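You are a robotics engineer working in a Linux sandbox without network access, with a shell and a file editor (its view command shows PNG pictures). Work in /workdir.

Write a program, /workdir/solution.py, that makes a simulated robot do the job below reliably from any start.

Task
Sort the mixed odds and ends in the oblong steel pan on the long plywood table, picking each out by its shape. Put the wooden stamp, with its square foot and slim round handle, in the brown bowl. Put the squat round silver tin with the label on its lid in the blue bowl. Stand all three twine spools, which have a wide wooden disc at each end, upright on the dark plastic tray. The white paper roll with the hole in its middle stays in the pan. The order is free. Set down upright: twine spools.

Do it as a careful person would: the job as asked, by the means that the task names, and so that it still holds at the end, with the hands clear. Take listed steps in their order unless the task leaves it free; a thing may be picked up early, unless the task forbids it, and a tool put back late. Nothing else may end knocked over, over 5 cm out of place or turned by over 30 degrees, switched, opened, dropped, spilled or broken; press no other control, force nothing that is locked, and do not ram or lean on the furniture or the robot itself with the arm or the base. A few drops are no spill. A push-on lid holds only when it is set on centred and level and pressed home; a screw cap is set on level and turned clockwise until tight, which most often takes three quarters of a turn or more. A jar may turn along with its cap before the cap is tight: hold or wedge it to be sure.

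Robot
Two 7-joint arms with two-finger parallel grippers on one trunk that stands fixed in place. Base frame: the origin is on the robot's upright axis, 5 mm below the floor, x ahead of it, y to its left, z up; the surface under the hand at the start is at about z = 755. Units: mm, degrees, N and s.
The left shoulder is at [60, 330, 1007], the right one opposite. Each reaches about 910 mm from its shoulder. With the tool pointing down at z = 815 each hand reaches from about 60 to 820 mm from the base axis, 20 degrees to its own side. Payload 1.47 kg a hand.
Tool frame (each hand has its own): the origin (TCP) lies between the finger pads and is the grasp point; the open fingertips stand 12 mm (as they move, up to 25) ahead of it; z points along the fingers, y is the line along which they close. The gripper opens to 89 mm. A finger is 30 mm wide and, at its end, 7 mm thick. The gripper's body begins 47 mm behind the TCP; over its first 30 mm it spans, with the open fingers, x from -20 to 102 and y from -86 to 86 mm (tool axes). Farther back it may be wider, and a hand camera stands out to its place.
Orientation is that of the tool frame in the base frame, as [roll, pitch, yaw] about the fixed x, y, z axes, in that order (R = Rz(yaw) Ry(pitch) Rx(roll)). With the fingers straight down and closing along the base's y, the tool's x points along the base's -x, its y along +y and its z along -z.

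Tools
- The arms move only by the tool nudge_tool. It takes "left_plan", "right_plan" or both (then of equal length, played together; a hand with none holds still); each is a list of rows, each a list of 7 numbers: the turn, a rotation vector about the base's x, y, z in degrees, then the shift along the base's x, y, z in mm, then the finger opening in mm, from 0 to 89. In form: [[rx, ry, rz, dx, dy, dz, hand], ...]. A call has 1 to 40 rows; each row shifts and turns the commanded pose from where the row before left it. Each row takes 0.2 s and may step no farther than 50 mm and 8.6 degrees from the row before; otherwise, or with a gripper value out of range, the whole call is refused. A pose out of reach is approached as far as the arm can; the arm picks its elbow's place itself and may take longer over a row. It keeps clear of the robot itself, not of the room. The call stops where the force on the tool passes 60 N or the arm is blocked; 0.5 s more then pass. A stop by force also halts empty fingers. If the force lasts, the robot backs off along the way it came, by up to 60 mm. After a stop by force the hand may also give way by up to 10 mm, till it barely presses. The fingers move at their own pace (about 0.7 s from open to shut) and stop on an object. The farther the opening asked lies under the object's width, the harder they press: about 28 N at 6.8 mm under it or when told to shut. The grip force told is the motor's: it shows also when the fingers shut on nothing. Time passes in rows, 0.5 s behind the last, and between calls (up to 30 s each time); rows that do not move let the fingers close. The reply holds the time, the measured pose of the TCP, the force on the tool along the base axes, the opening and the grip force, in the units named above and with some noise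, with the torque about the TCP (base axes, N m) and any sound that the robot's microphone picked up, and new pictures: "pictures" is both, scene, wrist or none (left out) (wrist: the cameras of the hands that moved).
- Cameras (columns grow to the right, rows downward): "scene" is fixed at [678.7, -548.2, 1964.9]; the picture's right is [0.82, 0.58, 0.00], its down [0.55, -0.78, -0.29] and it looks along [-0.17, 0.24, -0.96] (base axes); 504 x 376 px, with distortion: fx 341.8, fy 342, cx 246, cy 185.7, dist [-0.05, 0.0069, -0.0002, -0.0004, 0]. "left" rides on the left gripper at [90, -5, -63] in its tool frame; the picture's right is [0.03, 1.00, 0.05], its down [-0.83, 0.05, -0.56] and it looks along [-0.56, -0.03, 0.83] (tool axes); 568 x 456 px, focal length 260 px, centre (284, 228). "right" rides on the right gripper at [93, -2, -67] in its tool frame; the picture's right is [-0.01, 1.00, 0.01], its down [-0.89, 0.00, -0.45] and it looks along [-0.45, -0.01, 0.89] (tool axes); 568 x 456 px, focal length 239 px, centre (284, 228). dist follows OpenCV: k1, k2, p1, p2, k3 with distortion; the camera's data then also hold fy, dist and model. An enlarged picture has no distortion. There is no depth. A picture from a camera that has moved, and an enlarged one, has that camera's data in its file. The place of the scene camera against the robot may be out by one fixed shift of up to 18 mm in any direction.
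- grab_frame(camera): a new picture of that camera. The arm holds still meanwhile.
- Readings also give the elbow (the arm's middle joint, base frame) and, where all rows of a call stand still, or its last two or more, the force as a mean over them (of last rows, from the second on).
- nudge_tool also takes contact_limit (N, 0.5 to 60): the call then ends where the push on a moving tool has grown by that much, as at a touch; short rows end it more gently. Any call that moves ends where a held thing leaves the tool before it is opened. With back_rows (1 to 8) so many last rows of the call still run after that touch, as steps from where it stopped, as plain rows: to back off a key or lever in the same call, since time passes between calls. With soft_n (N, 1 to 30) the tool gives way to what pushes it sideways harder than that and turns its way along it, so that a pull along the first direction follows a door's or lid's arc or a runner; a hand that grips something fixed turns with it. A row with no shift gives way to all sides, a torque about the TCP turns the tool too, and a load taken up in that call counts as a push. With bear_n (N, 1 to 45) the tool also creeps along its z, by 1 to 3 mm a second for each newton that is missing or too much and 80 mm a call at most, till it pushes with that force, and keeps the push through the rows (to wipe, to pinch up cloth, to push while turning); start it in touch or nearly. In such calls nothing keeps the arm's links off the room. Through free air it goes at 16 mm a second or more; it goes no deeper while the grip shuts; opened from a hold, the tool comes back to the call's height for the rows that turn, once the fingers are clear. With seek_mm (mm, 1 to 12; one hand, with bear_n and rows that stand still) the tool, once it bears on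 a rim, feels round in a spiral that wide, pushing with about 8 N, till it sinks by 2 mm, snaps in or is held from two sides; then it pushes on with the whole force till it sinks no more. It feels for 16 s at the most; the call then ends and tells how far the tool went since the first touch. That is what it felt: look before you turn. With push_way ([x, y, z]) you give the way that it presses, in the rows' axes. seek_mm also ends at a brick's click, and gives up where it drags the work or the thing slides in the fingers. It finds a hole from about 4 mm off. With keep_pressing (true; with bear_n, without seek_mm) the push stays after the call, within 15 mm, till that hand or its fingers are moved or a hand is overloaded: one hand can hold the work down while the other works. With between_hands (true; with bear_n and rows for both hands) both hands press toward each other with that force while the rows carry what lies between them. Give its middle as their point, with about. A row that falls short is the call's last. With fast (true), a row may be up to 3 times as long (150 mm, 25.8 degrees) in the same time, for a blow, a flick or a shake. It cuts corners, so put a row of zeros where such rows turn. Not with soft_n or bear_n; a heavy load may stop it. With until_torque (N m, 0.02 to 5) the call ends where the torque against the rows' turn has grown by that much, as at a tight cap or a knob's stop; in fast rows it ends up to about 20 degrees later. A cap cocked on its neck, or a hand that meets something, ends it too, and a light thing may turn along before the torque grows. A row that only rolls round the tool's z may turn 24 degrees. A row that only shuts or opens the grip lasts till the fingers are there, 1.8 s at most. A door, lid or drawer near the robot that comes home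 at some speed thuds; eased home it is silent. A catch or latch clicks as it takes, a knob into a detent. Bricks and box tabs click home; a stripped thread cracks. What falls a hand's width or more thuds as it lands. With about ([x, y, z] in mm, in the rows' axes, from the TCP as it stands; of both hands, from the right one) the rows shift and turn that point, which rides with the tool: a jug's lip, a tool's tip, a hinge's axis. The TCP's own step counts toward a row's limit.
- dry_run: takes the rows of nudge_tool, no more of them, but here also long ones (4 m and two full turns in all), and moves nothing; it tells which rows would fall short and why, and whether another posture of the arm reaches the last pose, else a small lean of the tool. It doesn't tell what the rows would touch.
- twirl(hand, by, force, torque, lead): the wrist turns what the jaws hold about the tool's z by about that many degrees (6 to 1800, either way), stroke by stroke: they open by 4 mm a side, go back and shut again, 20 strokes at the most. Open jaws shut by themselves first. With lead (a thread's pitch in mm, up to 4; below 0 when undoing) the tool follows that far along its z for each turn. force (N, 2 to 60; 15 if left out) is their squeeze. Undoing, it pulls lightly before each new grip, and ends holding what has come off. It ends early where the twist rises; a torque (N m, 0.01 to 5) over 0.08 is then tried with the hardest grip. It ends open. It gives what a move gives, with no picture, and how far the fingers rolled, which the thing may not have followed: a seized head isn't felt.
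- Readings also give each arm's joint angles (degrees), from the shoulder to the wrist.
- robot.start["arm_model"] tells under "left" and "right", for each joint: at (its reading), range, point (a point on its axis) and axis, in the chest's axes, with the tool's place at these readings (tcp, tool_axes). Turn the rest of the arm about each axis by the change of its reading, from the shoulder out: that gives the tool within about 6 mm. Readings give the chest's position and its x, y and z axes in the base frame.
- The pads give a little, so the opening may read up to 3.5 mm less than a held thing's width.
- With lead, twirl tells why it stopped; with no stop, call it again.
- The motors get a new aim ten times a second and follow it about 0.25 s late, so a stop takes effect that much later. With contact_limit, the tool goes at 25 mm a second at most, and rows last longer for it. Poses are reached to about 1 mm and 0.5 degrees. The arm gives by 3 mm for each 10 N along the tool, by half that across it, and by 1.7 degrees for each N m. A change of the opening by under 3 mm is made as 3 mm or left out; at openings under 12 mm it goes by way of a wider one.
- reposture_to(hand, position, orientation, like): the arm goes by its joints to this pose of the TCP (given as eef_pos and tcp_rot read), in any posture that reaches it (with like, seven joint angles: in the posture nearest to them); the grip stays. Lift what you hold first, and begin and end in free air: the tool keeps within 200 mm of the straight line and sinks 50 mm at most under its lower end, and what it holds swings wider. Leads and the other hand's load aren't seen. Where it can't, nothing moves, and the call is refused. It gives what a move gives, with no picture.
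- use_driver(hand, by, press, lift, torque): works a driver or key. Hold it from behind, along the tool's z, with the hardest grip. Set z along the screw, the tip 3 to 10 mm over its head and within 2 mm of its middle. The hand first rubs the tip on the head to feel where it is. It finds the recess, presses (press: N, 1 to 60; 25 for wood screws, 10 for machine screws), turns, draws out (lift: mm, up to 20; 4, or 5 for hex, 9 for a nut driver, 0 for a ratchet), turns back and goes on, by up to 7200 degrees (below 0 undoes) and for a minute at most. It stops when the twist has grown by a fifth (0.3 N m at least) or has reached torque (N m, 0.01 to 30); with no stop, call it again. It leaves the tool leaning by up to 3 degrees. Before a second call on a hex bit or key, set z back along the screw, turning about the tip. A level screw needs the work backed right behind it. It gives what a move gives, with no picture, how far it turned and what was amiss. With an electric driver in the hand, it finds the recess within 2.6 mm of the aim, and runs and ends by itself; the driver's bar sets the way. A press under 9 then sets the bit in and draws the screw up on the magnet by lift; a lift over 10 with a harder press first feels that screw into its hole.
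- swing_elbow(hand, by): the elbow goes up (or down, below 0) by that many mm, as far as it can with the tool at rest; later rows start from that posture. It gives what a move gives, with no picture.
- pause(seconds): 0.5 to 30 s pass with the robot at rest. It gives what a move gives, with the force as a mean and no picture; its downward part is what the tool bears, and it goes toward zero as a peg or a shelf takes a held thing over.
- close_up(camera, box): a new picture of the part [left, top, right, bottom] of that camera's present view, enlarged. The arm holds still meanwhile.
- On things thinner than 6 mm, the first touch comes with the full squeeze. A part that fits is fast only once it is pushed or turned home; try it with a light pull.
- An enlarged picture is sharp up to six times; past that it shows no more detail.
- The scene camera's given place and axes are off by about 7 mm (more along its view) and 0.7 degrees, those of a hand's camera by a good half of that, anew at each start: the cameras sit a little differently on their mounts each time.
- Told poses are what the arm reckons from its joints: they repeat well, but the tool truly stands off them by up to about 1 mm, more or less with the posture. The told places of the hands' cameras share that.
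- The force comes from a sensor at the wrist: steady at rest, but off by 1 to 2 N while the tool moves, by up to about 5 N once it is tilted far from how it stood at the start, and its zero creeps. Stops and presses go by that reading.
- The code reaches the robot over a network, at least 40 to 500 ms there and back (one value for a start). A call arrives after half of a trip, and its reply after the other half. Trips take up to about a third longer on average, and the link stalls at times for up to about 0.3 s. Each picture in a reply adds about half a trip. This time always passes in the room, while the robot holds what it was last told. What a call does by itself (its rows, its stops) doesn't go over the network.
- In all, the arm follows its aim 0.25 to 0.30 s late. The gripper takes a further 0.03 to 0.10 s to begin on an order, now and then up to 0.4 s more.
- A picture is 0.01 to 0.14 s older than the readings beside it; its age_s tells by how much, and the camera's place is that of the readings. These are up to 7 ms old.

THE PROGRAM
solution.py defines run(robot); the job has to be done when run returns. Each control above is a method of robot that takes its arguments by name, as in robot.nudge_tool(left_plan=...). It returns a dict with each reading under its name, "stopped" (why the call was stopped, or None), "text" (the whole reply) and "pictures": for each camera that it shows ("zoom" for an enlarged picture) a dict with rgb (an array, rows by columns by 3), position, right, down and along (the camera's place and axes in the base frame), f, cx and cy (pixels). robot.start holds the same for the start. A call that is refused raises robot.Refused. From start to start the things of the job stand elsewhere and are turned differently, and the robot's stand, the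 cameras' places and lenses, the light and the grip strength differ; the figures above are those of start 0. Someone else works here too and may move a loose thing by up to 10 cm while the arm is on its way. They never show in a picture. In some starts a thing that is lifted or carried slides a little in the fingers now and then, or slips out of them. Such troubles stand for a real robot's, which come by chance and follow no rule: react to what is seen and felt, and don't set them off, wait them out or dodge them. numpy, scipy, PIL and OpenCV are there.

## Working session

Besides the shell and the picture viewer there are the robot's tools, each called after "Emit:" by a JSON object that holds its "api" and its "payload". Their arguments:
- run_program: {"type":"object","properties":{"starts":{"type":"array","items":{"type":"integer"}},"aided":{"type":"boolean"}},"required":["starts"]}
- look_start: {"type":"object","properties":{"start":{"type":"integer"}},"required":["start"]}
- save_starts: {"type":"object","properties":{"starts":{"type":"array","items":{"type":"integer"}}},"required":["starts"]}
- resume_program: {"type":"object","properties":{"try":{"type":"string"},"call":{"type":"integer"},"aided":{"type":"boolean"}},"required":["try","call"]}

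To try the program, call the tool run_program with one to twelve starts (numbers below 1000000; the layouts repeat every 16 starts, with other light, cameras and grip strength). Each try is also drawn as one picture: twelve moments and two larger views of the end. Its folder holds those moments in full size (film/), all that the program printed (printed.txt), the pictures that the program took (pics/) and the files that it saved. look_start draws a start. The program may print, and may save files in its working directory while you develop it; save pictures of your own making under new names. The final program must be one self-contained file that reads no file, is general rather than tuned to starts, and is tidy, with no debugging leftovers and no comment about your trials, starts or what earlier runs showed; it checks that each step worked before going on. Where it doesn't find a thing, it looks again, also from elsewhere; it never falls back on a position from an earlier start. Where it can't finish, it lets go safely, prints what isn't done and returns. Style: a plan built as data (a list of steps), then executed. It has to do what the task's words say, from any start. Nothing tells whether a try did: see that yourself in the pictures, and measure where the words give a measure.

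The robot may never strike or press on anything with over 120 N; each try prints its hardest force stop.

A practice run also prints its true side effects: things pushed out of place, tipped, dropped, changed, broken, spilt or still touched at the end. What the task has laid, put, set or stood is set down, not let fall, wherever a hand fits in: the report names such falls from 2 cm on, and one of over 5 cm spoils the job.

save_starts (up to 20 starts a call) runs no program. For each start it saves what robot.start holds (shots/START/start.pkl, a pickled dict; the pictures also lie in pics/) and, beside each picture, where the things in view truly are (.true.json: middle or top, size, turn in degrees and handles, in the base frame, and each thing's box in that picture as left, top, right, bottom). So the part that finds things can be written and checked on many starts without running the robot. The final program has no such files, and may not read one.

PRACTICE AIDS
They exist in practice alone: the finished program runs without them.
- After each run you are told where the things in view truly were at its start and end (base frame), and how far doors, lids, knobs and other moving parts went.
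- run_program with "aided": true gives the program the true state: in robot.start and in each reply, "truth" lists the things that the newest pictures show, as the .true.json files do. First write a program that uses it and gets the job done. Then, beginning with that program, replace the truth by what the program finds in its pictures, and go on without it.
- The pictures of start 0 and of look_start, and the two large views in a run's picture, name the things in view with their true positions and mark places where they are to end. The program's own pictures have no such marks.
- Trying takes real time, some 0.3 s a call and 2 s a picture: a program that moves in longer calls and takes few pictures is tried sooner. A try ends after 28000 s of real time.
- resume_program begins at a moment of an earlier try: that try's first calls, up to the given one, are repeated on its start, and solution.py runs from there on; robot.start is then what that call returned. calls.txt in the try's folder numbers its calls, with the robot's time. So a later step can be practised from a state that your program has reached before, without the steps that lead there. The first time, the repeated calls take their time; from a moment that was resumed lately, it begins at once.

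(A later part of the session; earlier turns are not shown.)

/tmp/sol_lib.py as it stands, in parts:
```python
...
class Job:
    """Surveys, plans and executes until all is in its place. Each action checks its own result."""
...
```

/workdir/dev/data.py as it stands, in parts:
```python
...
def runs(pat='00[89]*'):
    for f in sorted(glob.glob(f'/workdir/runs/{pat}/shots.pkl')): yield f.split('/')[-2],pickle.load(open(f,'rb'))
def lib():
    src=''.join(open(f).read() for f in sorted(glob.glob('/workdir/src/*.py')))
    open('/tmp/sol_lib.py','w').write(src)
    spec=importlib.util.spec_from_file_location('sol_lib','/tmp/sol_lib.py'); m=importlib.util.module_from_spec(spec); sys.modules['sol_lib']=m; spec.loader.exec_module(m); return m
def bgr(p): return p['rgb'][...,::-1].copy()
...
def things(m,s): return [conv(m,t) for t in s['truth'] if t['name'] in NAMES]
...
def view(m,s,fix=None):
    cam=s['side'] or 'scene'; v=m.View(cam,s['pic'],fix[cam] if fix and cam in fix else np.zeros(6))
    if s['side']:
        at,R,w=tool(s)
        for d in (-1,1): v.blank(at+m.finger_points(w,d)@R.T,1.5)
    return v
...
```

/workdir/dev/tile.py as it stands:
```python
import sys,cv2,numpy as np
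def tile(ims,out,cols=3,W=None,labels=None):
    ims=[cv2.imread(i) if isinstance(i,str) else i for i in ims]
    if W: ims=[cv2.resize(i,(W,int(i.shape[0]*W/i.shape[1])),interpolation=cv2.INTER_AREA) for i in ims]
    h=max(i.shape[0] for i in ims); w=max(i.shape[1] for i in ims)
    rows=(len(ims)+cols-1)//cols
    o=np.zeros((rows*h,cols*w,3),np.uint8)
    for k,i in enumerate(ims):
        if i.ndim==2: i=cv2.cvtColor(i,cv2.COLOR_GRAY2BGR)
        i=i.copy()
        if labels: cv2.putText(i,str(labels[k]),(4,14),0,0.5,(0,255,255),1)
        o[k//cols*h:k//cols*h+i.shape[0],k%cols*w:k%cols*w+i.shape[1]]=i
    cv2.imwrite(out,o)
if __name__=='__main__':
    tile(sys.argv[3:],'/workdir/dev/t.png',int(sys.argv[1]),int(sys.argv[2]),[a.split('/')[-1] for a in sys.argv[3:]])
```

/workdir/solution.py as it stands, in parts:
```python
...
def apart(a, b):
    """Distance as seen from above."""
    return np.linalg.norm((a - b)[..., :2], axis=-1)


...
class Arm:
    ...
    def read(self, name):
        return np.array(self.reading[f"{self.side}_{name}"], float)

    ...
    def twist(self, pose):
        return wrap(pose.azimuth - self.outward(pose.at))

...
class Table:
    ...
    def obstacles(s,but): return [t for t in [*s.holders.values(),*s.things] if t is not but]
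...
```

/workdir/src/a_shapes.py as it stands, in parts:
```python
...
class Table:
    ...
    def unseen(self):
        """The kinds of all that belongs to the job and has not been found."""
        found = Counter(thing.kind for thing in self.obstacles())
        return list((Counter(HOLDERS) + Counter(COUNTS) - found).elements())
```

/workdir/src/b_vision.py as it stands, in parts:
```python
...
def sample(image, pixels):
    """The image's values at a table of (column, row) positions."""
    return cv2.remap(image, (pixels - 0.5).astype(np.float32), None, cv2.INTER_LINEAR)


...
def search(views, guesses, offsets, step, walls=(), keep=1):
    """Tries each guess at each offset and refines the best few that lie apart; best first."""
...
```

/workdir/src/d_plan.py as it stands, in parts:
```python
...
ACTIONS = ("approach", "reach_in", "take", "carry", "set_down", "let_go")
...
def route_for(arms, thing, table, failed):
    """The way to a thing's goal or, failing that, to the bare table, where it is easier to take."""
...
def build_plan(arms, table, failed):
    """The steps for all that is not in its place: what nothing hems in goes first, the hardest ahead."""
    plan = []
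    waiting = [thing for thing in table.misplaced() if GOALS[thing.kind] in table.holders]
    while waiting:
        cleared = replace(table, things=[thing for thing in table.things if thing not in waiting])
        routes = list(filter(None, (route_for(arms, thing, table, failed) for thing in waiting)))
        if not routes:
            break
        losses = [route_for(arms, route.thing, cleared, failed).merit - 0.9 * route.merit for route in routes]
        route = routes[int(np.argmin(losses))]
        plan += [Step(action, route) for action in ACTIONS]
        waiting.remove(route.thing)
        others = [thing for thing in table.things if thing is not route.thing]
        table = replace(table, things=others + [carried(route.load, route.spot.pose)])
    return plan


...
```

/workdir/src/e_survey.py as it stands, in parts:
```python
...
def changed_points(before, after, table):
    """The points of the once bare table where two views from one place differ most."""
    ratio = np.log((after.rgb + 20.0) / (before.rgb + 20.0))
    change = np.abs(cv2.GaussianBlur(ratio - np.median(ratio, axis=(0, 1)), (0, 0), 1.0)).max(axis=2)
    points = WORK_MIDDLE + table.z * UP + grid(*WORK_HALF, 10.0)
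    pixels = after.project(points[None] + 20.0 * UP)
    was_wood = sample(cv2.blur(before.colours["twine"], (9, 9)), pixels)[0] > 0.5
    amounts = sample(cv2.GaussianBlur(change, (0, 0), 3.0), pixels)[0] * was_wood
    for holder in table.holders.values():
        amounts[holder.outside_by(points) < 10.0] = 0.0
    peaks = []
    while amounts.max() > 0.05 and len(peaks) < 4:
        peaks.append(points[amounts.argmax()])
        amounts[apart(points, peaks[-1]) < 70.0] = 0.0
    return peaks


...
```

```bash
cd /workdir && python3 - <<'E'
s=open('src/d_plan.py').read()
s=s.replace("        losses = [route_for(arms, route.thing, cleared, failed).merit - 0.9 * route.merit for route in routes]\n","""        losses = [(route_for(arms, route.thing, cleared, failed) or route).merit - 0.9 * route.merit
                  + (0.0 if route.holder else 20.0) for route in routes]
""")
open('src/d_plan.py','w').write(s)
E
cat > dev/harness.py <<'E'


# ---- dev harness
import pickle, time, builtins
NAMES={'twine spool':'spool','film tin':'tin','label roll':'roll','loyalty stamp':'stamp','steel pan':'pan','black serving tray':'tray','rice bowl':'blue bowl','curry bowl':'brown bowl'}
SHOTS=[]; TAG=['start']; TRUTH=[]
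def log(*a):
    with open("log.txt","a") as f: f.write(" ".join(str(x) for x in a)+"\n")
def print(*a): log('PRINT',*a); builtins.print(*a)
def err(t):
    c=[u for u in TRUTH if NAMES.get(u['name'])==t.kind]
    if not c: return ''
    u=min(c,key=lambda u:np.linalg.norm(t.at-u['centre'])); return ' e'+','.join('%.0f'%x for x in t.at-u['centre'])+(f" y{t.yaw:.0f}/{u['yaw']} t{t.tilt:.0f}/{u['tilt']}" if u['tilt']>3 or t.tilt else '')
def desc(t): return f"{t.kind[:5]} {t.score:.2f}{err(t)}"
class Proxy:
    def __init__(s,r): s.r=r; s.start=r.start; s.Refused=r.Refused
    def __getattr__(s,n):
        def f(**k):
            o=getattr(s.r,n)(**k)
            if o.get('stopped') and TAG[0].split()[0]!='set_down' or 'out of reach' in o.get('text',''): log('    STOP',TAG[0],str(o['stopped'])[:120],[l[:150] for l in o['text'].split('\n') if 'out of reach' in l])
            if n in('grab_frame','close_up'):
                if not TAG[0].startswith('survey'): TRUTH.clear()
                TRUTH.extend(o.get('truth',[])); cam=k['camera']
                SHOTS.append(dict(tag=TAG[0],pic=o['pictures']['zoom' if n=='close_up' else cam],truth=o.get('truth',[]),side=None if cam=='scene' else cam,reading=s.__dict__.get('last'),fix=s.job.surveyor.fixes[cam],z=s.job.surveyor.table_z))
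            else: s.last={a:b for a,b in o.items() if a not in('pictures','truth','text')}
            return o
        return f
def wrapm(cls,name,after):
    f=getattr(cls,name)
    def g(self,*a):
        if name in ACTIONS: TAG[0]=name+' '+a[0].thing.kind
        elif name in('survey','calibrate'): TAG[0]=name; TRUTH.clear()
        t0=time.process_time(); o=f(self,*a); after(self,a,o,time.process_time()-t0); return o
    setattr(cls,name,g)
wrapm(Surveyor,'survey',lambda s,a,o,t:log('SURVEY',' | '.join(desc(t) for t in o.obstacles()),o.unseen(),'cpu %.0f'%t,'pics',len(SHOTS)))
wrapm(Surveyor,'calibrate',lambda s,a,o,t:log('CAL z %.1f'%s.table_z,{k:v.round(1).tolist() for k,v in s.fixes.items()},'cpu %.0f'%t))
wrapm(Job,'confirm',lambda s,a,o,t:log('    conf',TAG[0].split()[0],'hidden '+o.kind if o is a[1] else desc(o)+' d%.1f'%apart(o.at,a[1].at)))
wrapm(Job,'approach',lambda s,a,o,t:log(' ROUTE',a[0].thing.kind,a[0].arm.side,'lean',a[0].grasp.pose.lean,a[0].spot.pose.lean,'tw %.0f open %.0f merit %.1f'%(a[0].arm.twist(a[0].grasp.pose),a[0].grasp.opening,a[0].grasp.merit),a[0].holder and a[0].holder.kind))
wrapm(Job,'take',lambda s,a,o,t:log('    took w',a[0].arm.width))
wrapm(Job,'spot_is_as_planned',lambda s,a,o,t:log('    spot',o,desc(a[0].holder) if a[0].holder else ''))
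wrapm(Job,'set_down',lambda s,a,o,t:log('    set dz %.1f'%(a[0].arm.pose.at[2]-a[0].spot.pose.at[2]),'w',a[0].arm.width))
HOOK=None
def run(robot):
    p=Proxy(robot); job=p.job=Job(p)
    if HOOK: HOOK(job,robot)
    try: job.run()
    finally: pickle.dump(SHOTS,open('shots.pkl','wb'))
E
cat src/*.py dev/harness.py > solution.py && python3 -c "import solution" && python3 -m pyflakes solution.py 2>/dev/null | head; wc -l solution.py
```

```text
1288 solution.py
```

Emit:
{"api": "run_program", "payload": {"starts": [3], "aided": true}}

```text
start 3: the program ran to its end; ended at 420 s after 168 calls; force stops 0; side effects: none; picture: runs/010_start3/film.png
truly, at the start (base frame, mm): loyalty stamp middle [510.0, 58.0, 777.0], turned 7.0 degrees; curry bowl middle [721.0, 355.0, 772.0], turned -163.0 degrees; film tin middle [601.0, 148.0, 765.0], turned -67.0 degrees; rice bowl middle [696.0, -293.0, 772.0], turned 167.0 degrees; twine spool middle [544.0, 159.0, 770.0], turned 73.0 degrees; black serving tray middle [841.0, 52.0, 752.0], turned -21.0 degrees; twine spool middle [550.0, -52.0, 770.0], turned -180.0 degrees; twine spool middle [492.0, -6.0, 770.0], turned 110.0 degrees; steel pan middle [545.0, 59.0, 774.0], turned -18.0 degrees; label roll middle [578.0, 49.0, 768.0], turned -18.0 degrees
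truly, at the end (base frame, mm): loyalty stamp middle [721.0, 355.0, 778.0], turned 39.0 degrees; curry bowl middle [721.0, 355.0, 772.0], turned -163.0 degrees; film tin middle [696.0, -294.0, 766.0], turned -111.0 degrees; rice bowl middle [696.0, -293.0, 772.0], turned 168.0 degrees; twine spool middle [768.0, 58.0, 770.0], turned 35.0 degrees; black serving tray middle [841.0, 52.0, 752.0], turned -21.0 degrees; twine spool middle [729.0, -45.0, 770.0], turned 170.0 degrees; twine spool middle [788.0, 137.0, 770.0], turned 129.0 degrees
Starting afresh: the spool is not where it was expected
Done: all things are seen in their places.
```

```bash
cd /workdir; cat > dev/brief.py <<'E'
import sys,re,glob
full=len(sys.argv)>2
for f in sorted(glob.glob(sys.argv[1]+'/log.txt')):
    print('\n==',f.split('/')[-2],end='')
    for l in open(f):
        l=l.rstrip()
        if l.startswith('    '):
            l=l.strip()
            if not full:
                m=re.match(r'conf \S+ (\S+)\s+(\d\.\d+).* d(\S+)',l)
                if m and float(m.group(2))>=0.45 and float(m.group(3))<3 and ' t' not in l[l.index(m.group(2)):]: continue
                if l.startswith(('took','spot True')) or 'hidden' in l: continue
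            print(';',l.replace('conf ','').replace('approach ','').replace('reach_in','in'),end='')
        elif not full and l.startswith('SURVEY'):
            P=l[7:].split(' | '); bad=[p for p in P if float(re.search(r'\d\.\d\d',p).group())<0.55 or ' t' in p.split('[')[0][4:]]; print('\nSURVEY',bad or '',l[l.index('['):].split(' cpu')[0].replace('[]',''),end='')
        elif not full and l.startswith('CAL'): print('',l[:11],end='')
        else: print('\n'+l,end='')
E
python3 dev/brief.py 'runs/010*' full
```

```text
== 010_start3
SURVEY tray 0.92 e-2,-3,11 | pan 0.78 | blue  0.92 e-1,-5,12 | brown 0.64 e-2,-2,12 | spool 0.82 e-2,-4,11 | spool 0.77 e-3,-5,11 | roll 0.77 | spool 0.74 e-3,-3,11 | tin 0.73 e-3,-3,12 | stamp 0.69 e-3,-4,11 [] cpu 8 pics 5
CAL z 742.9 {'scene': [2.5, 0.7, 15.1, -0.2, 0.1, 0.1], 'left': [-1.8, 0.3, -0.2, 0.1, 0.1, -0.2], 'right': [-0.7, 2.5, -2.7, -0.2, 0.2, 0.1]} cpu 5
SURVEY tray 0.92 e-0,1,-1 | pan 0.79 | blue  0.92 e1,0,-1 | brown 0.62 e1,-0,-1 | spool 0.82 e-0,0,-1 | roll 0.77 | spool 0.77 e-1,1,-1 | spool 0.77 e-0,-0,-1 | tin 0.71 e-1,0,-1 | stamp 0.68 e-1,0,-1 [] cpu 10 pics 21; pan 0.69 e0,-0,1 d0.5; spool 0.80 e0,1,-1 d0.5; spool 0.66 e-0,1,-1 d1.0
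 ROUTE spool right lean 8 8 tw -96 open 50 merit 3.2 tray
PRINT Starting afresh: the spool is not where it was expected
SURVEY tray 0.92 e-0,1,-1 | pan 0.81 | blue  0.92 e1,0,-1 | brown 0.62 e1,-0,-1 | spool 0.82 e-1,-1,-1 | roll 0.77 | spool 0.77 e-0,-0,-1 | spool 0.76 e-0,1,-1 | tin 0.71 e-0,0,-1 | stamp 0.68 e-1,0,-1 [] cpu 11 pics 30; hidden pan; spool 0.74 e-0,0,-1 d1.0; roll 0.84 e-0,0,-1 d0.7; spool 0.69 e-0,0,-1 d0.5; stamp 0.65 e-1,1,-1 d0.5
 ROUTE spool right lean 8 8 tw -4 open 62 merit 9.6 tray; spool 0.68 e-0,1,-1 d0.2; spool 0.58 e-1,0,-1 d0.4; took w 42.4; spot True tray 0.92 e-0,1,-1; spot True tray 0.92 e-0,1,-1; spot True tray 0.92 e-0,1,-1; set dz 0.7 w 42.4; set_down spool 0.81 e-0,1,-1 d0.2; pan 0.83 e0,1,1 d0.7; spool 0.81 e-0,0,-1 d0.7; tin 0.72 e-0,-0,-1 d0.6
 ROUTE spool left lean 16 16 tw 38 open 53 merit 5.7 tray; spool 0.74 e-0,0,-1 d0.0; spool 0.70 e-0,-0,-1 d0.4; took w 43.9; spot True tray 0.92 e-0,1,-1; spot True tray 0.92 e-0,1,-1; spot True tray 0.92 e-0,1,-1; set dz 0.4 w 43.9; set_down spool 0.74 e0,-0,-1 d0.8; hidden pan; tin 0.68 e-0,1,-1 d1.2
 ROUTE tin right lean 8 8 tw 7 open 62 merit 8.0 blue bowl; tin 0.67 e-0,1,-1 d0.4; tin 0.73 e-0,1,-1 d0.2; took w 49.7; spot True blue  0.92 e0,0,-1; spot True blue  0.92 e1,0,-1; spot True blue  0.92 e2,1,-1; set dz 1.0 w 49.7; set_down tin 0.70 e-1,1,-2 d1.5; pan 0.73 e-0,1,1 d0.2; roll 0.88 e-0,-0,-1 d0.7; spool 0.73 e0,-0,-1 d0.8; stamp 0.61 e-1,0,-1 d1.0
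 ROUTE stamp left lean 0 0 tw 1 open 43 merit 10.0 brown bowl; stamp 0.57 e-1,-0,-1 d0.4; stamp 0.50 e-0,-0,-1 d0.4; took w 25.2; spot True brown 0.62 e-1,-1,-1; spot True brown 0.62 e0,-1,-1; spot True brown 0.62 e1,-0,-1; set dz 1.0 w 25.2; set_down stamp 0.61 e-1,-1,-2 d0.2; pan 0.73 e-0,-0,1 d0.7; spool 0.77 e-0,-0,-1 d0.2
 ROUTE spool left lean 16 16 tw 2 open 62 merit 9.2 tray; spool 0.74 e0,-1,-1 d0.2; spool 0.66 e-1,-0,-1 d0.4; took w 42.0; spot True tray 0.92 e-0,1,-1; spot True tray 0.92 e-0,1,-1; spot True tray 0.92 e-0,1,-1; set dz -0.4 w 41.6; set_down spool 0.75 e-1,-1,-1 d1.0
SURVEY tray 0.87 e-0,1,-1 | pan 0.85 | blue  0.73 e-0,0,-1 | brown 0.68 e1,-0,-1 | spool 0.90 e0,0,-1 | spool 0.86 e-0,0,-1 | spool 0.85 e-1,-1,-1 | roll 0.77 | stamp 0.62 e-0,0,-2 | tin 0.61 e-0,0,-2 [] cpu 13 pics 74
PRINT Done: all things are seen in their places.
```

View /workdir/runs/010_start3/film.png

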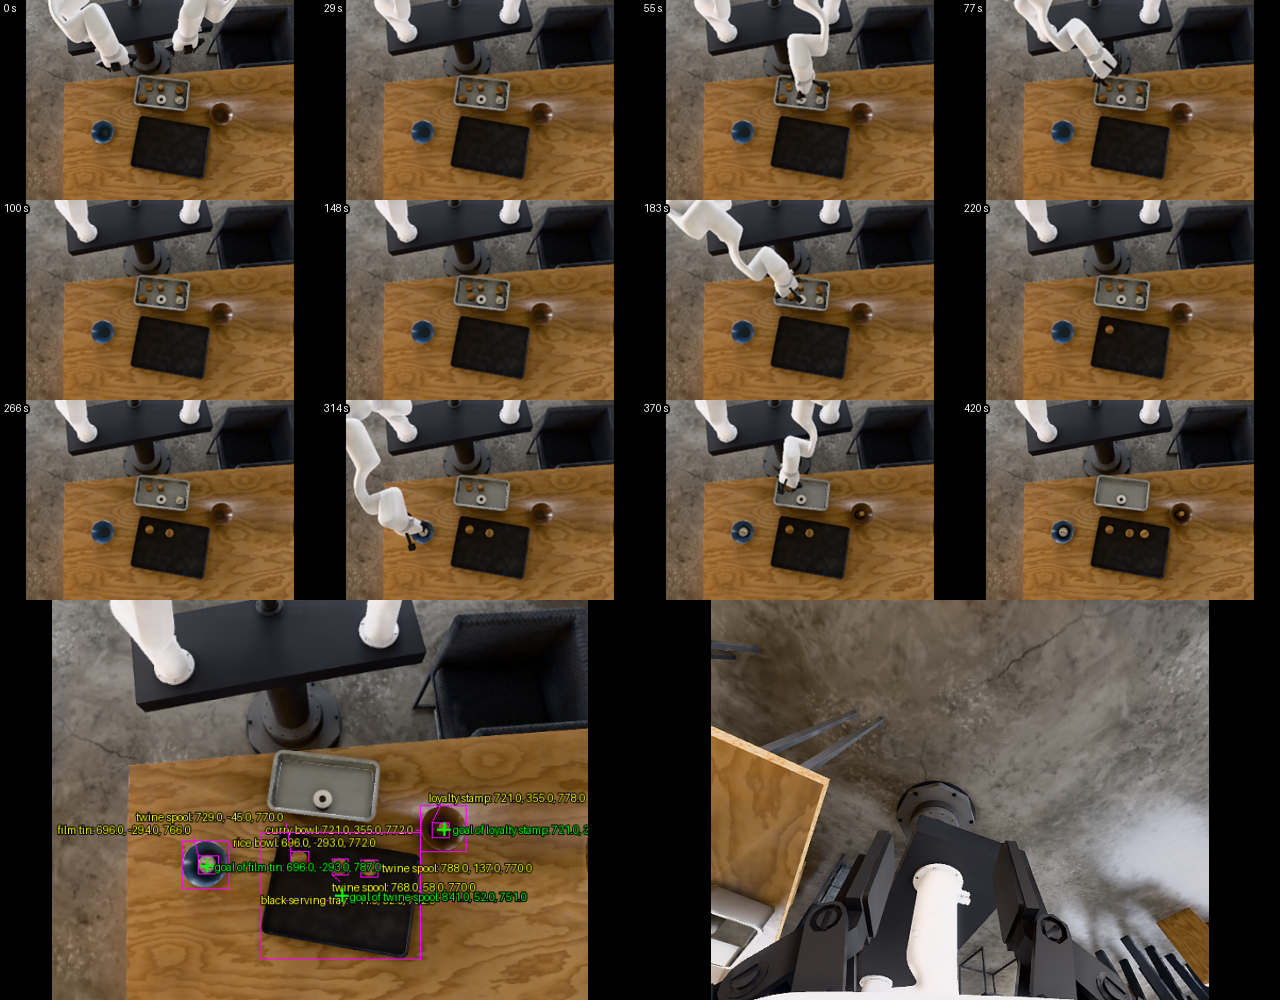

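```bash
cd /workdir/dev && cat > show.py <<'E'
from data import *
n,S=next(runs(sys.argv[1])); a,b=int(sys.argv[2]),int(sys.argv[3])
for k,s in list(enumerate(S))[a:b]:
    if len(sys.argv)>4: print(k,s['tag'],[([int(x) for x in t['centre']],t['yaw'],t['tilt']) for t in s['truth'] if NAMES.get(t['name'])==sys.argv[4]])
tile([bgr(s['pic']) for s in S[a:b]],'t.png',min(4,b-a),440,[f"{k+a} {s['tag']}" for k,s in enumerate(S[a:b])])
E
python3 show.py '010*' 20 28 spool
```

```text
20 survey [([544, 159, 770], 73.0, 0), ([550, -52, 770], -180.0, 0), ([492, -6, 770], 110.0, 0)]
21 approach spool [([544, 159, 770], 73.0, 0), ([550, -52, 770], -180.0, 0), ([492, -6, 770], 110.0, 0)]
22 approach spool [([544, 159, 770], 73.0, 0), ([548, -5, 770], 177.0, 0), ([492, -6, 770], 110.0, 0)]
23 survey [([544, 159, 770], 73.0, 0), ([548, -5, 770], 177.0, 0), ([492, -6, 770], 110.0, 0)]
24 survey [([544, 159, 770], 73.0, 0), ([548, -5, 770], 177.0, 0), ([492, -6, 770], 110.0, 0)]
25 survey [([544, 159, 770], 73.0, 0), ([548, -5, 770], 177.0, 0), ([492, -6, 770], 110.0, 0)]
26 survey [([544, 159, 770], 73.0, 0), ([548, -5, 770], 177.0, 0), ([492, -6, 770], 110.0, 0)]
27 survey [([544, 159, 770], 73.0, 0), ([548, -5, 770], 177.0, 0), ([492, -6, 770], 110.0, 0)]
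```

View /workdir/dev/t.png

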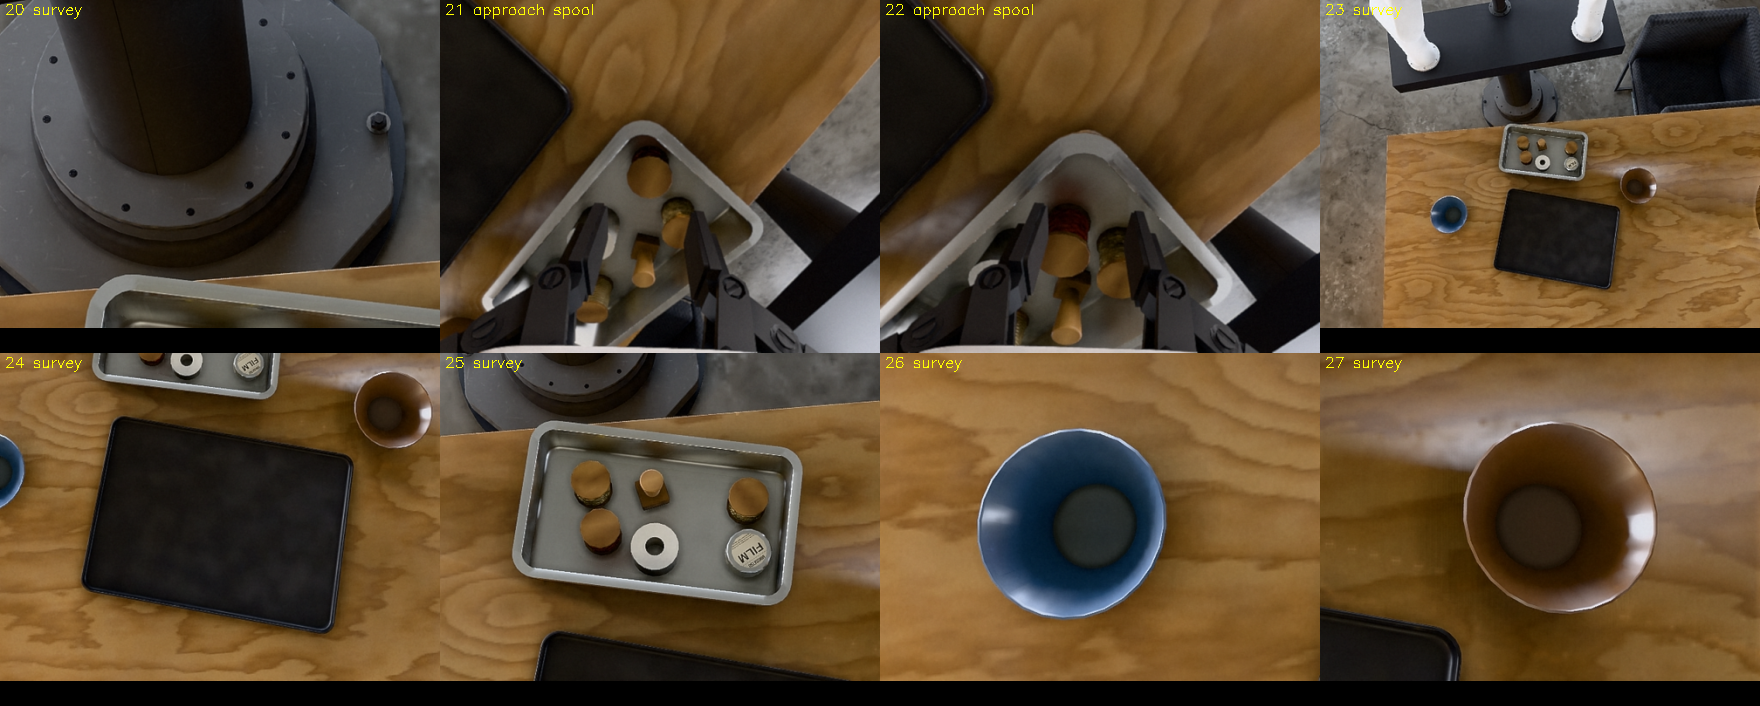

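```bash
cd /workdir/dev && cat > t_diff.py <<'E'
from data import *
m=lib(); ims=[]
for n,S in runs(sys.argv[1]):
    W=[s for s in S if s['tag']=='survey' and not s['side'] and s['pic']['f']<S[0]['pic']['f']*1.05]
    a=W[0]['pic']['rgb'].astype('f4')
    for s in W[1:]:
        b=s['pic']['rgb'].astype('f4'); ratio=np.log((b+20)/(a+20)); ch=np.abs(cv2.GaussianBlur(ratio-np.median(ratio,axis=(0,1)),(0,0),1.)).max(2); ch=cv2.GaussianBlur(ch,(0,0),3.)
        print(n,np.median(ratio,axis=(0,1)).round(3),np.percentile(ch,[50,90,99]).round(3),cv2.phaseCorrelate(a.mean(2),b.mean(2)))
        ims.append(cv2.applyColorMap((ch/0.2*255).clip(0,255).astype('u1'),cv2.COLORMAP_JET))
tile(ims,'t.png',3)
E
python3 t_diff.py '010*'
```

```text
010_start3 [0.043 0.045 0.053] [0.016 0.033 0.068] ((0.047377524727153286, -0.017418621680519664), 0.9198884861155724)
010_start3 [0.043 0.045 0.053] [0.016 0.034 0.108] ((0.055469600876591585, -0.025920339349738697), 0.9082089887621502)
010_start3 [0.042 0.044 0.052] [0.017 0.051 0.566] ((0.041886764649575525, -0.01262420832455291), 0.8219182313575099)
```

View /workdir/dev/t.png

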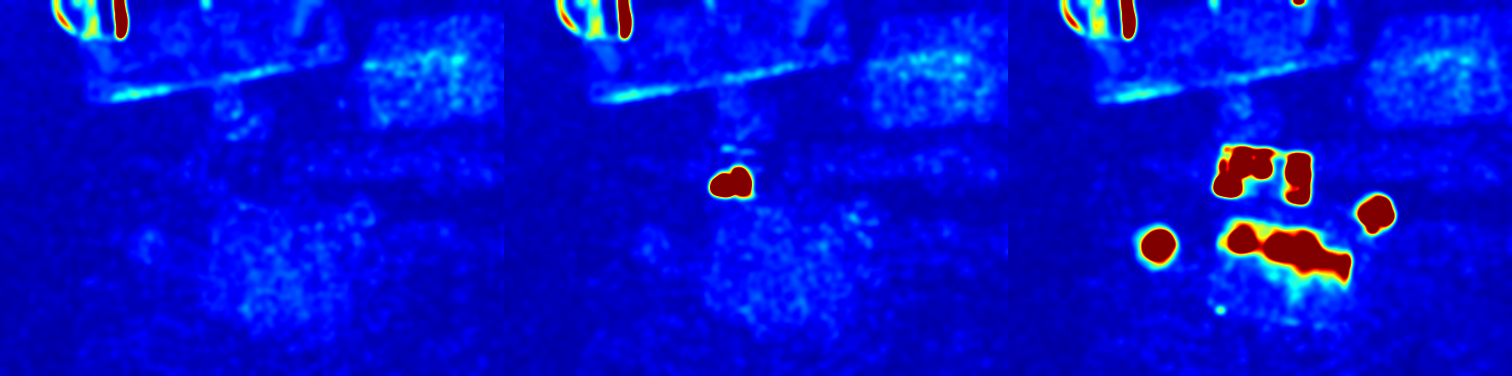

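```bash
cd /workdir && python3 - <<'E'
s=open('src/e_survey.py').read()
s=s.replace('''    was_wood = sample(cv2.blur(before.colours["twine"], (9, 9)), pixels)[0] > 0.5
    amounts = sample(cv2.GaussianBlur(change, (0, 0), 3.0), pixels)[0] * was_wood
''','''    # Closing the gaps in the wood's colour takes in the spots of glare.
    top = cv2.morphologyEx(cv2.blur(before.colours["wood"], (5, 5)), cv2.MORPH_CLOSE, np.ones((35, 35)))
    amounts = sample(cv2.GaussianBlur(change, (0, 0), 3.0) * (top > 0.5), pixels)[0]
''').replace("amounts.max() > 0.05","amounts.max() > 0.08")
open('src/e_survey.py','w').write(s)
s=open('dev/harness.py').read()
s=s.replace("HOOK=None","for n in('reach_in','carry','let_go'): wrapm(Job,n,lambda *a:None)\nHOOK=None")
open('dev/harness.py','w').write(s)
E
cat src/*.py dev/harness.py > solution.py && cd dev && python3 - <<'E'
from data import *
m=lib(); n,S=next(runs('010*')); W=[s for s in S if s['tag']=='survey' and not s['side'] and s['pic']['f']<S[0]['pic']['f']*1.05]
H={t.kind:t for s in S for t in things(m,s) if t.kind in m.HOLDERS}
for s in W: print(m.changed_points(view(m,W[0]),view(m,s,{'scene':s['fix']}),m.Table(s['z'],H)))
E
```

```text
[]
[]
[array([ 540.        , -100.        ,  742.94097186])]
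[array([690.        , 420.        , 742.94097186]), array([ 540.        , -100.        ,  742.94097186]), array([460.        ,  90.        , 742.94097186]), array([490.        , 190.        , 742.94097186])]
```

Emit:
{"api": "run_program", "payload": {"starts": [100,101,102,103,104,105,106,107,108,109,110,111]}}

```text
start 100: the program ran to its end; ended at 289 s after 148 calls; force stops 0; side effects: none; picture: runs/011_start100/film.png
truly, at the start (base frame, mm): loyalty stamp middle [542.0, 204.0, 788.0], turned 108.0 degrees; curry bowl middle [739.0, -150.0, 784.0], turned -29.0 degrees; film tin middle [587.0, 289.0, 777.0], turned 38.0 degrees; rice bowl middle [551.0, 613.0, 784.0], turned 0.0 degrees; twine spool middle [532.0, 308.0, 781.0], turned 51.0 degrees; black serving tray middle [894.0, 202.0, 763.0], turned 27.0 degrees; twine spool middle [600.0, 125.0, 781.0], turned -66.0 degrees; twine spool middle [535.0, 119.0, 781.0], turned -164.0 degrees; steel pan middle [564.0, 222.0, 789.0], turned 1.0 degrees; label roll middle [599.0, 223.0, 779.0], turned 1.0 degrees
truly, at the end (base frame, mm): loyalty stamp middle [739.0, -151.0, 789.0], turned 81.0 degrees; curry bowl middle [739.0, -150.0, 784.0], turned -29.0 degrees; film tin middle [551.0, 614.0, 778.0], turned 110.0 degrees; rice bowl middle [551.0, 613.0, 784.0], turned 0.0 degrees; twine spool middle [855.0, 328.0, 781.0], turned 51.0 degrees; black serving tray middle [894.0, 202.0, 763.0], turned 27.0 degrees; twine spool middle [800.0, 211.0, 781.0], turned -45.0 degrees; twine spool middle [774.0, 287.0, 781.0], turned -125.0 degrees
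Done: all things are seen in their places.

start 101: the program ran to its end; ended at 1021 s after 530 calls; force stops 0; side effects: none; picture: runs/011_start101/film.png
truly, at the start (base frame, mm): loyalty stamp middle [441.0, 52.0, 786.0], turned 108.0 degrees; curry bowl middle [587.0, -331.0, 781.0], turned 55.0 degrees; film tin middle [511.0, 167.0, 774.0], turned 48.0 degrees; rice bowl middle [498.0, 536.0, 781.0], turned 53.0 degrees; twine spool middle [438.0, 162.0, 779.0], turned -86.0 degrees; black serving tray middle [780.0, 178.0, 761.0], turned -168.0 degrees; twine spool middle [523.0, -21.0, 779.0], turned -48.0 degrees; twine spool middle [453.0, -38.0, 779.0], turned -97.0 degrees; steel pan middle [483.0, 62.0, 785.0], turned 5.0 degrees; label roll middle [518.0, 65.0, 777.0], turned 5.0 degrees
truly, at the end (base frame, mm): loyalty stamp middle [589.0, -331.0, 787.0], turned 77.0 degrees; curry bowl middle [588.0, -331.0, 781.0], turned 55.0 degrees; film tin middle [498.0, 536.0, 775.0], turned -162.0 degrees; rice bowl middle [498.0, 536.0, 781.0], turned 53.0 degrees; twine spool middle [690.0, 291.0, 779.0], turned -47.0 degrees; black serving tray middle [784.0, 178.0, 761.0], turned -168.0 degrees; twine spool middle [726.0, 115.0, 779.0], turned -17.0 degrees; twine spool middle [708.0, 203.0, 779.0], turned -151.0 degrees
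Starting afresh: the tin does not come to rest where it should
Starting afresh: the spool does not come to rest where it should
Starting afresh: the spool does not come to rest where it should
Starting afresh: the spool does not come to rest where it should
Starting afresh: the spool does not come to rest where it should
Starting afresh: the spool does not come to rest where it should
Starting afresh: the spool does not come to rest where it should
Done: all things are seen in their places.

start 102: the program ran to its end; ended at 1308 s after 666 calls; force stops 0; side effects: none; picture: runs/011_start102/film.png
truly, at the start (base frame, mm): loyalty stamp middle [443.0, -300.0, 776.0], turned -28.0 degrees; curry bowl middle [722.0, -12.0, 771.0], turned -133.0 degrees; film tin middle [593.0, -297.0, 764.0], turned -175.0 degrees; rice bowl middle [363.0, -696.0, 771.0], turned 48.0 degrees; twine spool middle [534.0, -255.0, 769.0], turned -17.0 degrees; black serving tray middle [743.0, -580.0, 751.0], turned -62.0 degrees; twine spool middle [439.0, -414.0, 769.0], turned 21.0 degrees; twine spool middle [389.0, -358.0, 769.0], turned 91.0 degrees; label roll middle [513.0, -355.0, 767.0], turned -53.0 degrees; steel pan middle [492.0, -327.0, 777.0], turned -53.0 degrees
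truly, at the end (base frame, mm): loyalty stamp middle [721.0, -15.0, 777.0], turned 24.0 degrees; curry bowl middle [729.0, -12.0, 771.0], turned -133.0 degrees; film tin middle [363.0, -695.0, 765.0], turned 146.0 degrees; rice bowl middle [363.0, -696.0, 771.0], turned 48.0 degrees; twine spool middle [535.0, -255.0, 769.0], turned -17.0 degrees; black serving tray middle [743.0, -580.0, 751.0], turned -62.0 degrees; twine spool middle [440.0, -414.0, 769.0], turned 21.0 degrees; twine spool middle [392.0, -357.0, 769.0], turned 90.0 degrees
Starting afresh: the stamp does not come to rest where it should
Starting afresh: the stamp does not come to rest where it should
Starting afresh: the stamp is not where it was expected
Starting afresh: the stamp does not come to rest where it should
Starting afresh: the stamp does not come to rest where it should
Starting afresh: the stamp does not come to rest where it should
Starting afresh: the stamp does not come to rest where it should
Starting afresh: the stamp does not come to rest where it should
Starting afresh: the spool does not come to rest where it should
Starting afresh: the spool does not come to rest where it should
Starting afresh: the spool does not come to rest where it should
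Not done: a spool is not where it belongs (tray); a spool is not where it belongs (tray); a spool is not where it belongs (tray)

start 103: the program ran to its end; ended at 2622 s after 1324 calls; force stops 0; side effects: none; picture: runs/011_start103/film.png
truly, at the start (base frame, mm): loyalty stamp middle [476.0, 46.0, 787.0], turned 85.0 degrees; curry bowl middle [620.0, -360.0, 783.0], turned -122.0 degrees; film tin middle [535.0, 136.0, 776.0], turned 32.0 degrees; rice bowl middle [411.0, 432.0, 783.0], turned -112.0 degrees; twine spool middle [477.0, 113.0, 780.0], turned 168.0 degrees; black serving tray middle [857.0, -9.0, 763.0], turned 19.0 degrees; twine spool middle [567.0, -47.0, 780.0], turned 85.0 degrees; twine spool middle [495.0, -74.0, 780.0], turned 50.0 degrees; steel pan middle [514.0, 30.0, 785.0], turned 8.0 degrees; label roll middle [549.0, 35.0, 778.0], turned 8.0 degrees
truly, at the end (base frame, mm): loyalty stamp middle [477.0, 45.0, 787.0], turned 109.0 degrees; curry bowl middle [620.0, -376.0, 783.0], turned -125.0 degrees; film tin middle [411.0, 431.0, 777.0], turned -1.0 degrees; rice bowl middle [411.0, 432.0, 783.0], turned -112.0 degrees; twine spool middle [737.0, 96.0, 781.0], turned -115.0 degrees; black serving tray middle [857.0, -9.0, 763.0], turned 19.0 degrees; twine spool middle [776.0, 13.0, 781.0], turned 61.0 degrees; twine spool middle [795.0, -71.0, 781.0], turned 27.0 degrees
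Starting afresh: the spool is not where it was expected
Starting afresh: the spool slipped out of the fingers
Starting afresh: the stamp does not come to rest where it should
Starting afresh: the place for the stamp is not as it was
Starting afresh: the place for the stamp is not as it was
Starting afresh: the place for the stamp is not as it was
Starting afresh: the place for the stamp is not as it was
Starting afresh: the place for the stamp is not as it was
Starting afresh: the stamp does not come to rest where it should
Starting afresh: the stamp does not come to rest where it should
Starting afresh: the place for the stamp is not as it was
Not done: a stamp is not where it belongs (brown bowl)

start 104: the program ran to its end; ended at 393 s after 157 calls; force stops 0; side effects: none; picture: runs/011_start104/film.png
truly, at the start (base frame, mm): loyalty stamp middle [425.0, 25.0, 777.0], turned 166.0 degrees; curry bowl middle [491.0, -365.0, 772.0], turned 140.0 degrees; film tin middle [503.0, 73.0, 765.0], turned 165.0 degrees; rice bowl middle [487.0, 436.0, 772.0], turned -172.0 degrees; twine spool middle [419.0, 103.0, 770.0], turned -106.0 degrees; black serving tray middle [827.0, -43.0, 752.0], turned -161.0 degrees; twine spool middle [506.0, -87.0, 770.0], turned -51.0 degrees; twine spool middle [427.0, -95.0, 770.0], turned 18.0 degrees; label roll middle [497.0, 4.0, 768.0], turned 1.0 degrees; steel pan middle [462.0, 4.0, 774.0], turned 1.0 degrees
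truly, at the end (base frame, mm): loyalty stamp middle [493.0, -365.0, 778.0], turned 126.0 degrees; curry bowl middle [493.0, -365.0, 772.0], turned 140.0 degrees; film tin middle [488.0, 437.0, 766.0], turned 155.0 degrees; rice bowl middle [487.0, 436.0, 772.0], turned -172.0 degrees; twine spool middle [721.0, 59.0, 770.0], turned -87.0 degrees; black serving tray middle [829.0, -42.0, 752.0], turned -161.0 degrees; twine spool middle [800.0, -167.0, 770.0], turned -21.0 degrees; twine spool middle [770.0, -81.0, 770.0], turned -11.0 degrees
Done: all things are seen in their places.

start 105: the program ran to its end; ended at 448 s after 185 calls; force stops 0; side effects: none; picture: runs/011_start105/film.png
truly, at the start (base frame, mm): loyalty stamp middle [471.0, 76.0, 788.0], turned -113.0 degrees; curry bowl middle [453.0, 353.0, 783.0], turned 23.0 degrees; film tin middle [520.0, 208.0, 776.0], turned 95.0 degrees; rice bowl middle [701.0, -286.0, 783.0], turned 15.0 degrees; twine spool middle [457.0, 194.0, 781.0], turned 118.0 degrees; black serving tray middle [809.0, 92.0, 763.0], turned -170.0 degrees; twine spool middle [559.0, 31.0, 781.0], turned 176.0 degrees; twine spool middle [491.0, 21.0, 781.0], turned 104.0 degrees; steel pan middle [512.0, 101.0, 786.0], turned 10.0 degrees; label roll middle [546.0, 108.0, 779.0], turned 10.0 degrees
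truly, at the end (base frame, mm): loyalty stamp middle [452.0, 352.0, 789.0], turned -86.0 degrees; curry bowl middle [454.0, 353.0, 783.0], turned 23.0 degrees; film tin middle [700.0, -285.0, 777.0], turned 26.0 degrees; rice bowl middle [699.0, -285.0, 783.0], turned 15.0 degrees; twine spool middle [718.0, 127.0, 781.0], turned 106.0 degrees; black serving tray middle [809.0, 92.0, 763.0], turned -170.0 degrees; twine spool middle [714.0, 208.0, 781.0], turned -176.0 degrees; twine spool middle [745.0, 40.0, 781.0], turned 86.0 degrees
Done: all things are seen in their places.

start 106: the program ran to its end; ended at 281 s after 146 calls; force stops 0; side effects: none; picture: runs/011_start106/film.png
truly, at the start (base frame, mm): loyalty stamp middle [497.0, 154.0, 786.0], turned -103.0 degrees; curry bowl middle [500.0, -235.0, 781.0], turned -126.0 degrees; film tin middle [540.0, 292.0, 774.0], turned 19.0 degrees; rice bowl middle [695.0, 544.0, 781.0], turned -147.0 degrees; twine spool middle [479.0, 275.0, 779.0], turned -77.0 degrees; black serving tray middle [825.0, 207.0, 761.0], turned -18.0 degrees; twine spool middle [569.0, 90.0, 779.0], turned -62.0 degrees; twine spool middle [484.0, 82.0, 779.0], turned -56.0 degrees; steel pan middle [518.0, 179.0, 787.0], turned 1.0 degrees; label roll middle [553.0, 179.0, 777.0], turned 1.0 degrees
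truly, at the end (base frame, mm): loyalty stamp middle [501.0, -235.0, 787.0], turned -138.0 degrees; curry bowl middle [500.0, -235.0, 781.0], turned -126.0 degrees; film tin middle [697.0, 544.0, 775.0], turned 127.0 degrees; rice bowl middle [695.0, 544.0, 781.0], turned -147.0 degrees; twine spool middle [749.0, 201.0, 779.0], turned -85.0 degrees; black serving tray middle [825.0, 207.0, 761.0], turned -18.0 degrees; twine spool middle [722.0, 115.0, 779.0], turned -68.0 degrees; twine spool middle [776.0, 286.0, 779.0], turned -30.0 degrees
Done: all things are seen in their places.

start 107: the program ran to its end; ended at 1747 s after 944 calls; force stops 0; side effects: none; picture: runs/011_start107/film.png
truly, at the start (base frame, mm): loyalty stamp middle [483.0, 83.0, 780.0], turned 177.0 degrees; curry bowl middle [585.0, 530.0, 775.0], turned -91.0 degrees; film tin middle [532.0, 192.0, 768.0], turned 46.0 degrees; rice bowl middle [517.0, -324.0, 775.0], turned -91.0 degrees; twine spool middle [450.0, 173.0, 773.0], turned -107.0 degrees; black serving tray middle [832.0, 101.0, 755.0], turned 98.0 degrees; twine spool middle [557.0, 1.0, 773.0], turned 174.0 degrees; twine spool middle [472.0, -6.0, 773.0], turned 8.0 degrees; steel pan middle [505.0, 80.0, 779.0], turned 6.0 degrees; label roll middle [540.0, 84.0, 771.0], turned 6.0 degrees
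truly, at the end (base frame, mm): loyalty stamp middle [483.0, 83.0, 780.0], turned 177.0 degrees; curry bowl middle [585.0, 530.0, 775.0], turned -91.0 degrees; film tin middle [516.0, -324.0, 769.0], turned -14.0 degrees; rice bowl middle [515.0, -324.0, 775.0], turned -91.0 degrees; twine spool middle [693.0, 155.0, 773.0], turned -127.0 degrees; black serving tray middle [832.0, 101.0, 755.0], turned 98.0 degrees; twine spool middle [557.0, 1.0, 773.0], turned 174.0 degrees; twine spool middle [473.0, -6.0, 773.0], turned 34.0 degrees
Starting afresh: the spool does not come to rest where it should
Starting afresh: the spool does not come to rest where it should
Starting afresh: the spool does not come to rest where it should
Starting afresh: the spool does not come to rest where it should
Starting afresh: the spool does not come to rest where it should
Starting afresh: the spool does not come to rest where it should
Starting afresh: the spool does not come to rest where it should
Starting afresh: the spool does not come to rest where it should
Starting afresh: the spool does not come to rest where it should
Starting afresh: the spool does not come to rest where it should
Starting afresh: the spool does not come to rest where it should
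Not done: a spool is not where it belongs (tray); a spool is not where it belongs (tray); a tin is not where it belongs (blue bowl); a stamp is not where it belongs (brown bowl); a roll is not where it belongs (pan)

start 108: the program ran to its end; ended at 353 s after 164 calls; force stops 0; side effects: none; picture: runs/011_start108/film.png
truly, at the start (base frame, mm): loyalty stamp middle [503.0, 51.0, 776.0], turned -163.0 degrees; curry bowl middle [440.0, 490.0, 771.0], turned -70.0 degrees; film tin middle [555.0, 151.0, 764.0], turned -120.0 degrees; rice bowl middle [480.0, -218.0, 771.0], turned -119.0 degrees; twine spool middle [497.0, 159.0, 769.0], turned -96.0 degrees; black serving tray middle [815.0, 95.0, 751.0], turned -162.0 degrees; twine spool middle [587.0, -21.0, 769.0], turned -23.0 degrees; twine spool middle [527.0, -22.0, 769.0], turned -96.0 degrees; steel pan middle [536.0, 69.0, 776.0], turned 7.0 degrees; label roll middle [571.0, 73.0, 767.0], turned 7.0 degrees
truly, at the end (base frame, mm): loyalty stamp middle [441.0, 490.0, 777.0], turned -110.0 degrees; curry bowl middle [441.0, 490.0, 771.0], turned -70.0 degrees; film tin middle [479.0, -219.0, 765.0], turned -155.0 degrees; rice bowl middle [479.0, -218.0, 771.0], turned -119.0 degrees; twine spool middle [795.0, 226.0, 769.0], turned -121.0 degrees; black serving tray middle [815.0, 95.0, 751.0], turned -162.0 degrees; twine spool middle [709.0, 197.0, 769.0], turned -11.0 degrees; twine spool middle [738.0, 112.0, 769.0], turned -78.0 degrees
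Starting afresh: the spool is not where it was expected
Done: all things are seen in their places.

start 109: the program ran to its end; ended at 309 s after 159 calls; force stops 0; side effects: none; picture: runs/011_start109/film.png
truly, at the start (base frame, mm): loyalty stamp middle [481.0, 155.0, 779.0], turned 36.0 degrees; curry bowl middle [453.0, 609.0, 774.0], turned -171.0 degrees; film tin middle [580.0, 208.0, 767.0], turned 169.0 degrees; rice bowl middle [398.0, -177.0, 774.0], turned 108.0 degrees; twine spool middle [511.0, 235.0, 772.0], turned 73.0 degrees; black serving tray middle [866.0, 113.0, 753.0], turned 59.0 degrees; twine spool middle [512.0, 17.0, 772.0], turned -36.0 degrees; twine spool middle [445.0, 49.0, 772.0], turned 63.0 degrees; label roll middle [543.0, 117.0, 770.0], turned -19.0 degrees; steel pan middle [509.0, 128.0, 779.0], turned -19.0 degrees
truly, at the end (base frame, mm): loyalty stamp middle [453.0, 608.0, 779.0], turned 95.0 degrees; curry bowl middle [454.0, 610.0, 774.0], turned -171.0 degrees; film tin middle [399.0, -178.0, 768.0], turned 101.0 degrees; rice bowl middle [398.0, -177.0, 774.0], turned 108.0 degrees; twine spool middle [763.0, 200.0, 771.0], turned -46.0 degrees; black serving tray middle [866.0, 113.0, 753.0], turned 59.0 degrees; twine spool middle [716.0, 123.0, 771.0], turned 6.0 degrees; twine spool middle [806.0, 115.0, 771.0], turned 78.0 degrees
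Done: all things are seen in their places.

start 110: the program ran to its end; ended at 720 s after 306 calls; force stops 0; side effects: none; picture: runs/011_start110/film.png
truly, at the start (base frame, mm): loyalty stamp middle [497.0, 92.0, 780.0], turned 159.0 degrees; curry bowl middle [542.0, 436.0, 775.0], turned -26.0 degrees; film tin middle [570.0, 200.0, 768.0], turned -32.0 degrees; rice bowl middle [529.0, -201.0, 775.0], turned 66.0 degrees; twine spool middle [502.0, 206.0, 773.0], turned -150.0 degrees; black serving tray middle [869.0, 134.0, 755.0], turned -37.0 degrees; twine spool middle [556.0, 1.0, 773.0], turned -126.0 degrees; twine spool middle [481.0, 24.0, 773.0], turned -122.0 degrees; steel pan middle [521.0, 105.0, 780.0], turned -6.0 degrees; label roll middle [556.0, 102.0, 771.0], turned -6.0 degrees
truly, at the end (base frame, mm): loyalty stamp middle [543.0, 435.0, 781.0], turned -161.0 degrees; curry bowl middle [543.0, 436.0, 775.0], turned -26.0 degrees; film tin middle [529.0, -201.0, 769.0], turned -111.0 degrees; rice bowl middle [529.0, -201.0, 775.0], turned 66.0 degrees; twine spool middle [789.0, 145.0, 773.0], turned 166.0 degrees; black serving tray middle [869.0, 134.0, 755.0], turned -37.0 degrees; twine spool middle [733.0, 75.0, 773.0], turned -129.0 degrees; twine spool middle [830.0, 215.0, 773.0], turned -111.0 degrees
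Starting afresh: the spool does not come to rest where it should
Starting afresh: the spool does not come to rest where it should
Starting afresh: the spool does not come to rest where it should
Done: all things are seen in their places.

start 111: the program ran to its end; ended at 1604 s after 830 calls; force stops 0; side effects: none; picture: runs/011_start111/film.png
truly, at the start (base frame, mm): loyalty stamp middle [448.0, 75.0, 789.0], turned -74.0 degrees; curry bowl middle [550.0, 447.0, 784.0], turned -107.0 degrees; film tin middle [522.0, 190.0, 777.0], turned -75.0 degrees; rice bowl middle [579.0, -305.0, 784.0], turned 148.0 degrees; twine spool middle [452.0, 170.0, 782.0], turned 164.0 degrees; black serving tray middle [788.0, 77.0, 764.0], turned -170.0 degrees; twine spool middle [558.0, 8.0, 782.0], turned 130.0 degrees; twine spool middle [498.0, -6.0, 782.0], turned -23.0 degrees; steel pan middle [505.0, 90.0, 789.0], turned 8.0 degrees; label roll middle [540.0, 95.0, 780.0], turned 8.0 degrees
truly, at the end (base frame, mm): loyalty stamp middle [453.0, 62.0, 789.0], turned -81.0 degrees; curry bowl middle [550.0, 447.0, 784.0], turned -107.0 degrees; film tin middle [579.0, -302.0, 778.0], turned -121.0 degrees; rice bowl middle [579.0, -304.0, 784.0], turned 148.0 degrees; twine spool middle [457.0, 165.0, 782.0], turned 164.0 degrees; black serving tray middle [788.0, 77.0, 764.0], turned -170.0 degrees; twine spool middle [564.0, 4.0, 782.0], turned 131.0 degrees; twine spool middle [504.0, -10.0, 782.0], turned -23.0 degrees
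Starting afresh: the place for the stamp is not as it was
Starting afresh: the place for the stamp is not as it was
Starting afresh: the stamp does not come to rest where it should
Starting afresh: the place for the stamp is not as it was
Starting afresh: the place for the stamp is not as it was
Starting afresh: the place for the stamp is not as it was
Starting afresh: the place for the stamp is not as it was
Starting afresh: the place for the stamp is not as it was
Starting afresh: the place for the stamp is not as it was
Starting afresh: the place for the stamp is not as it was
Starting afresh: the place for the stamp is not as it was
Not done: a spool is not where it belongs (tray); a spool is not where it belongs (tray); a spool is not where it belongs (tray); a stamp is not where it belongs (brown bowl); a tin is not where it belongs (blue bowl)
```

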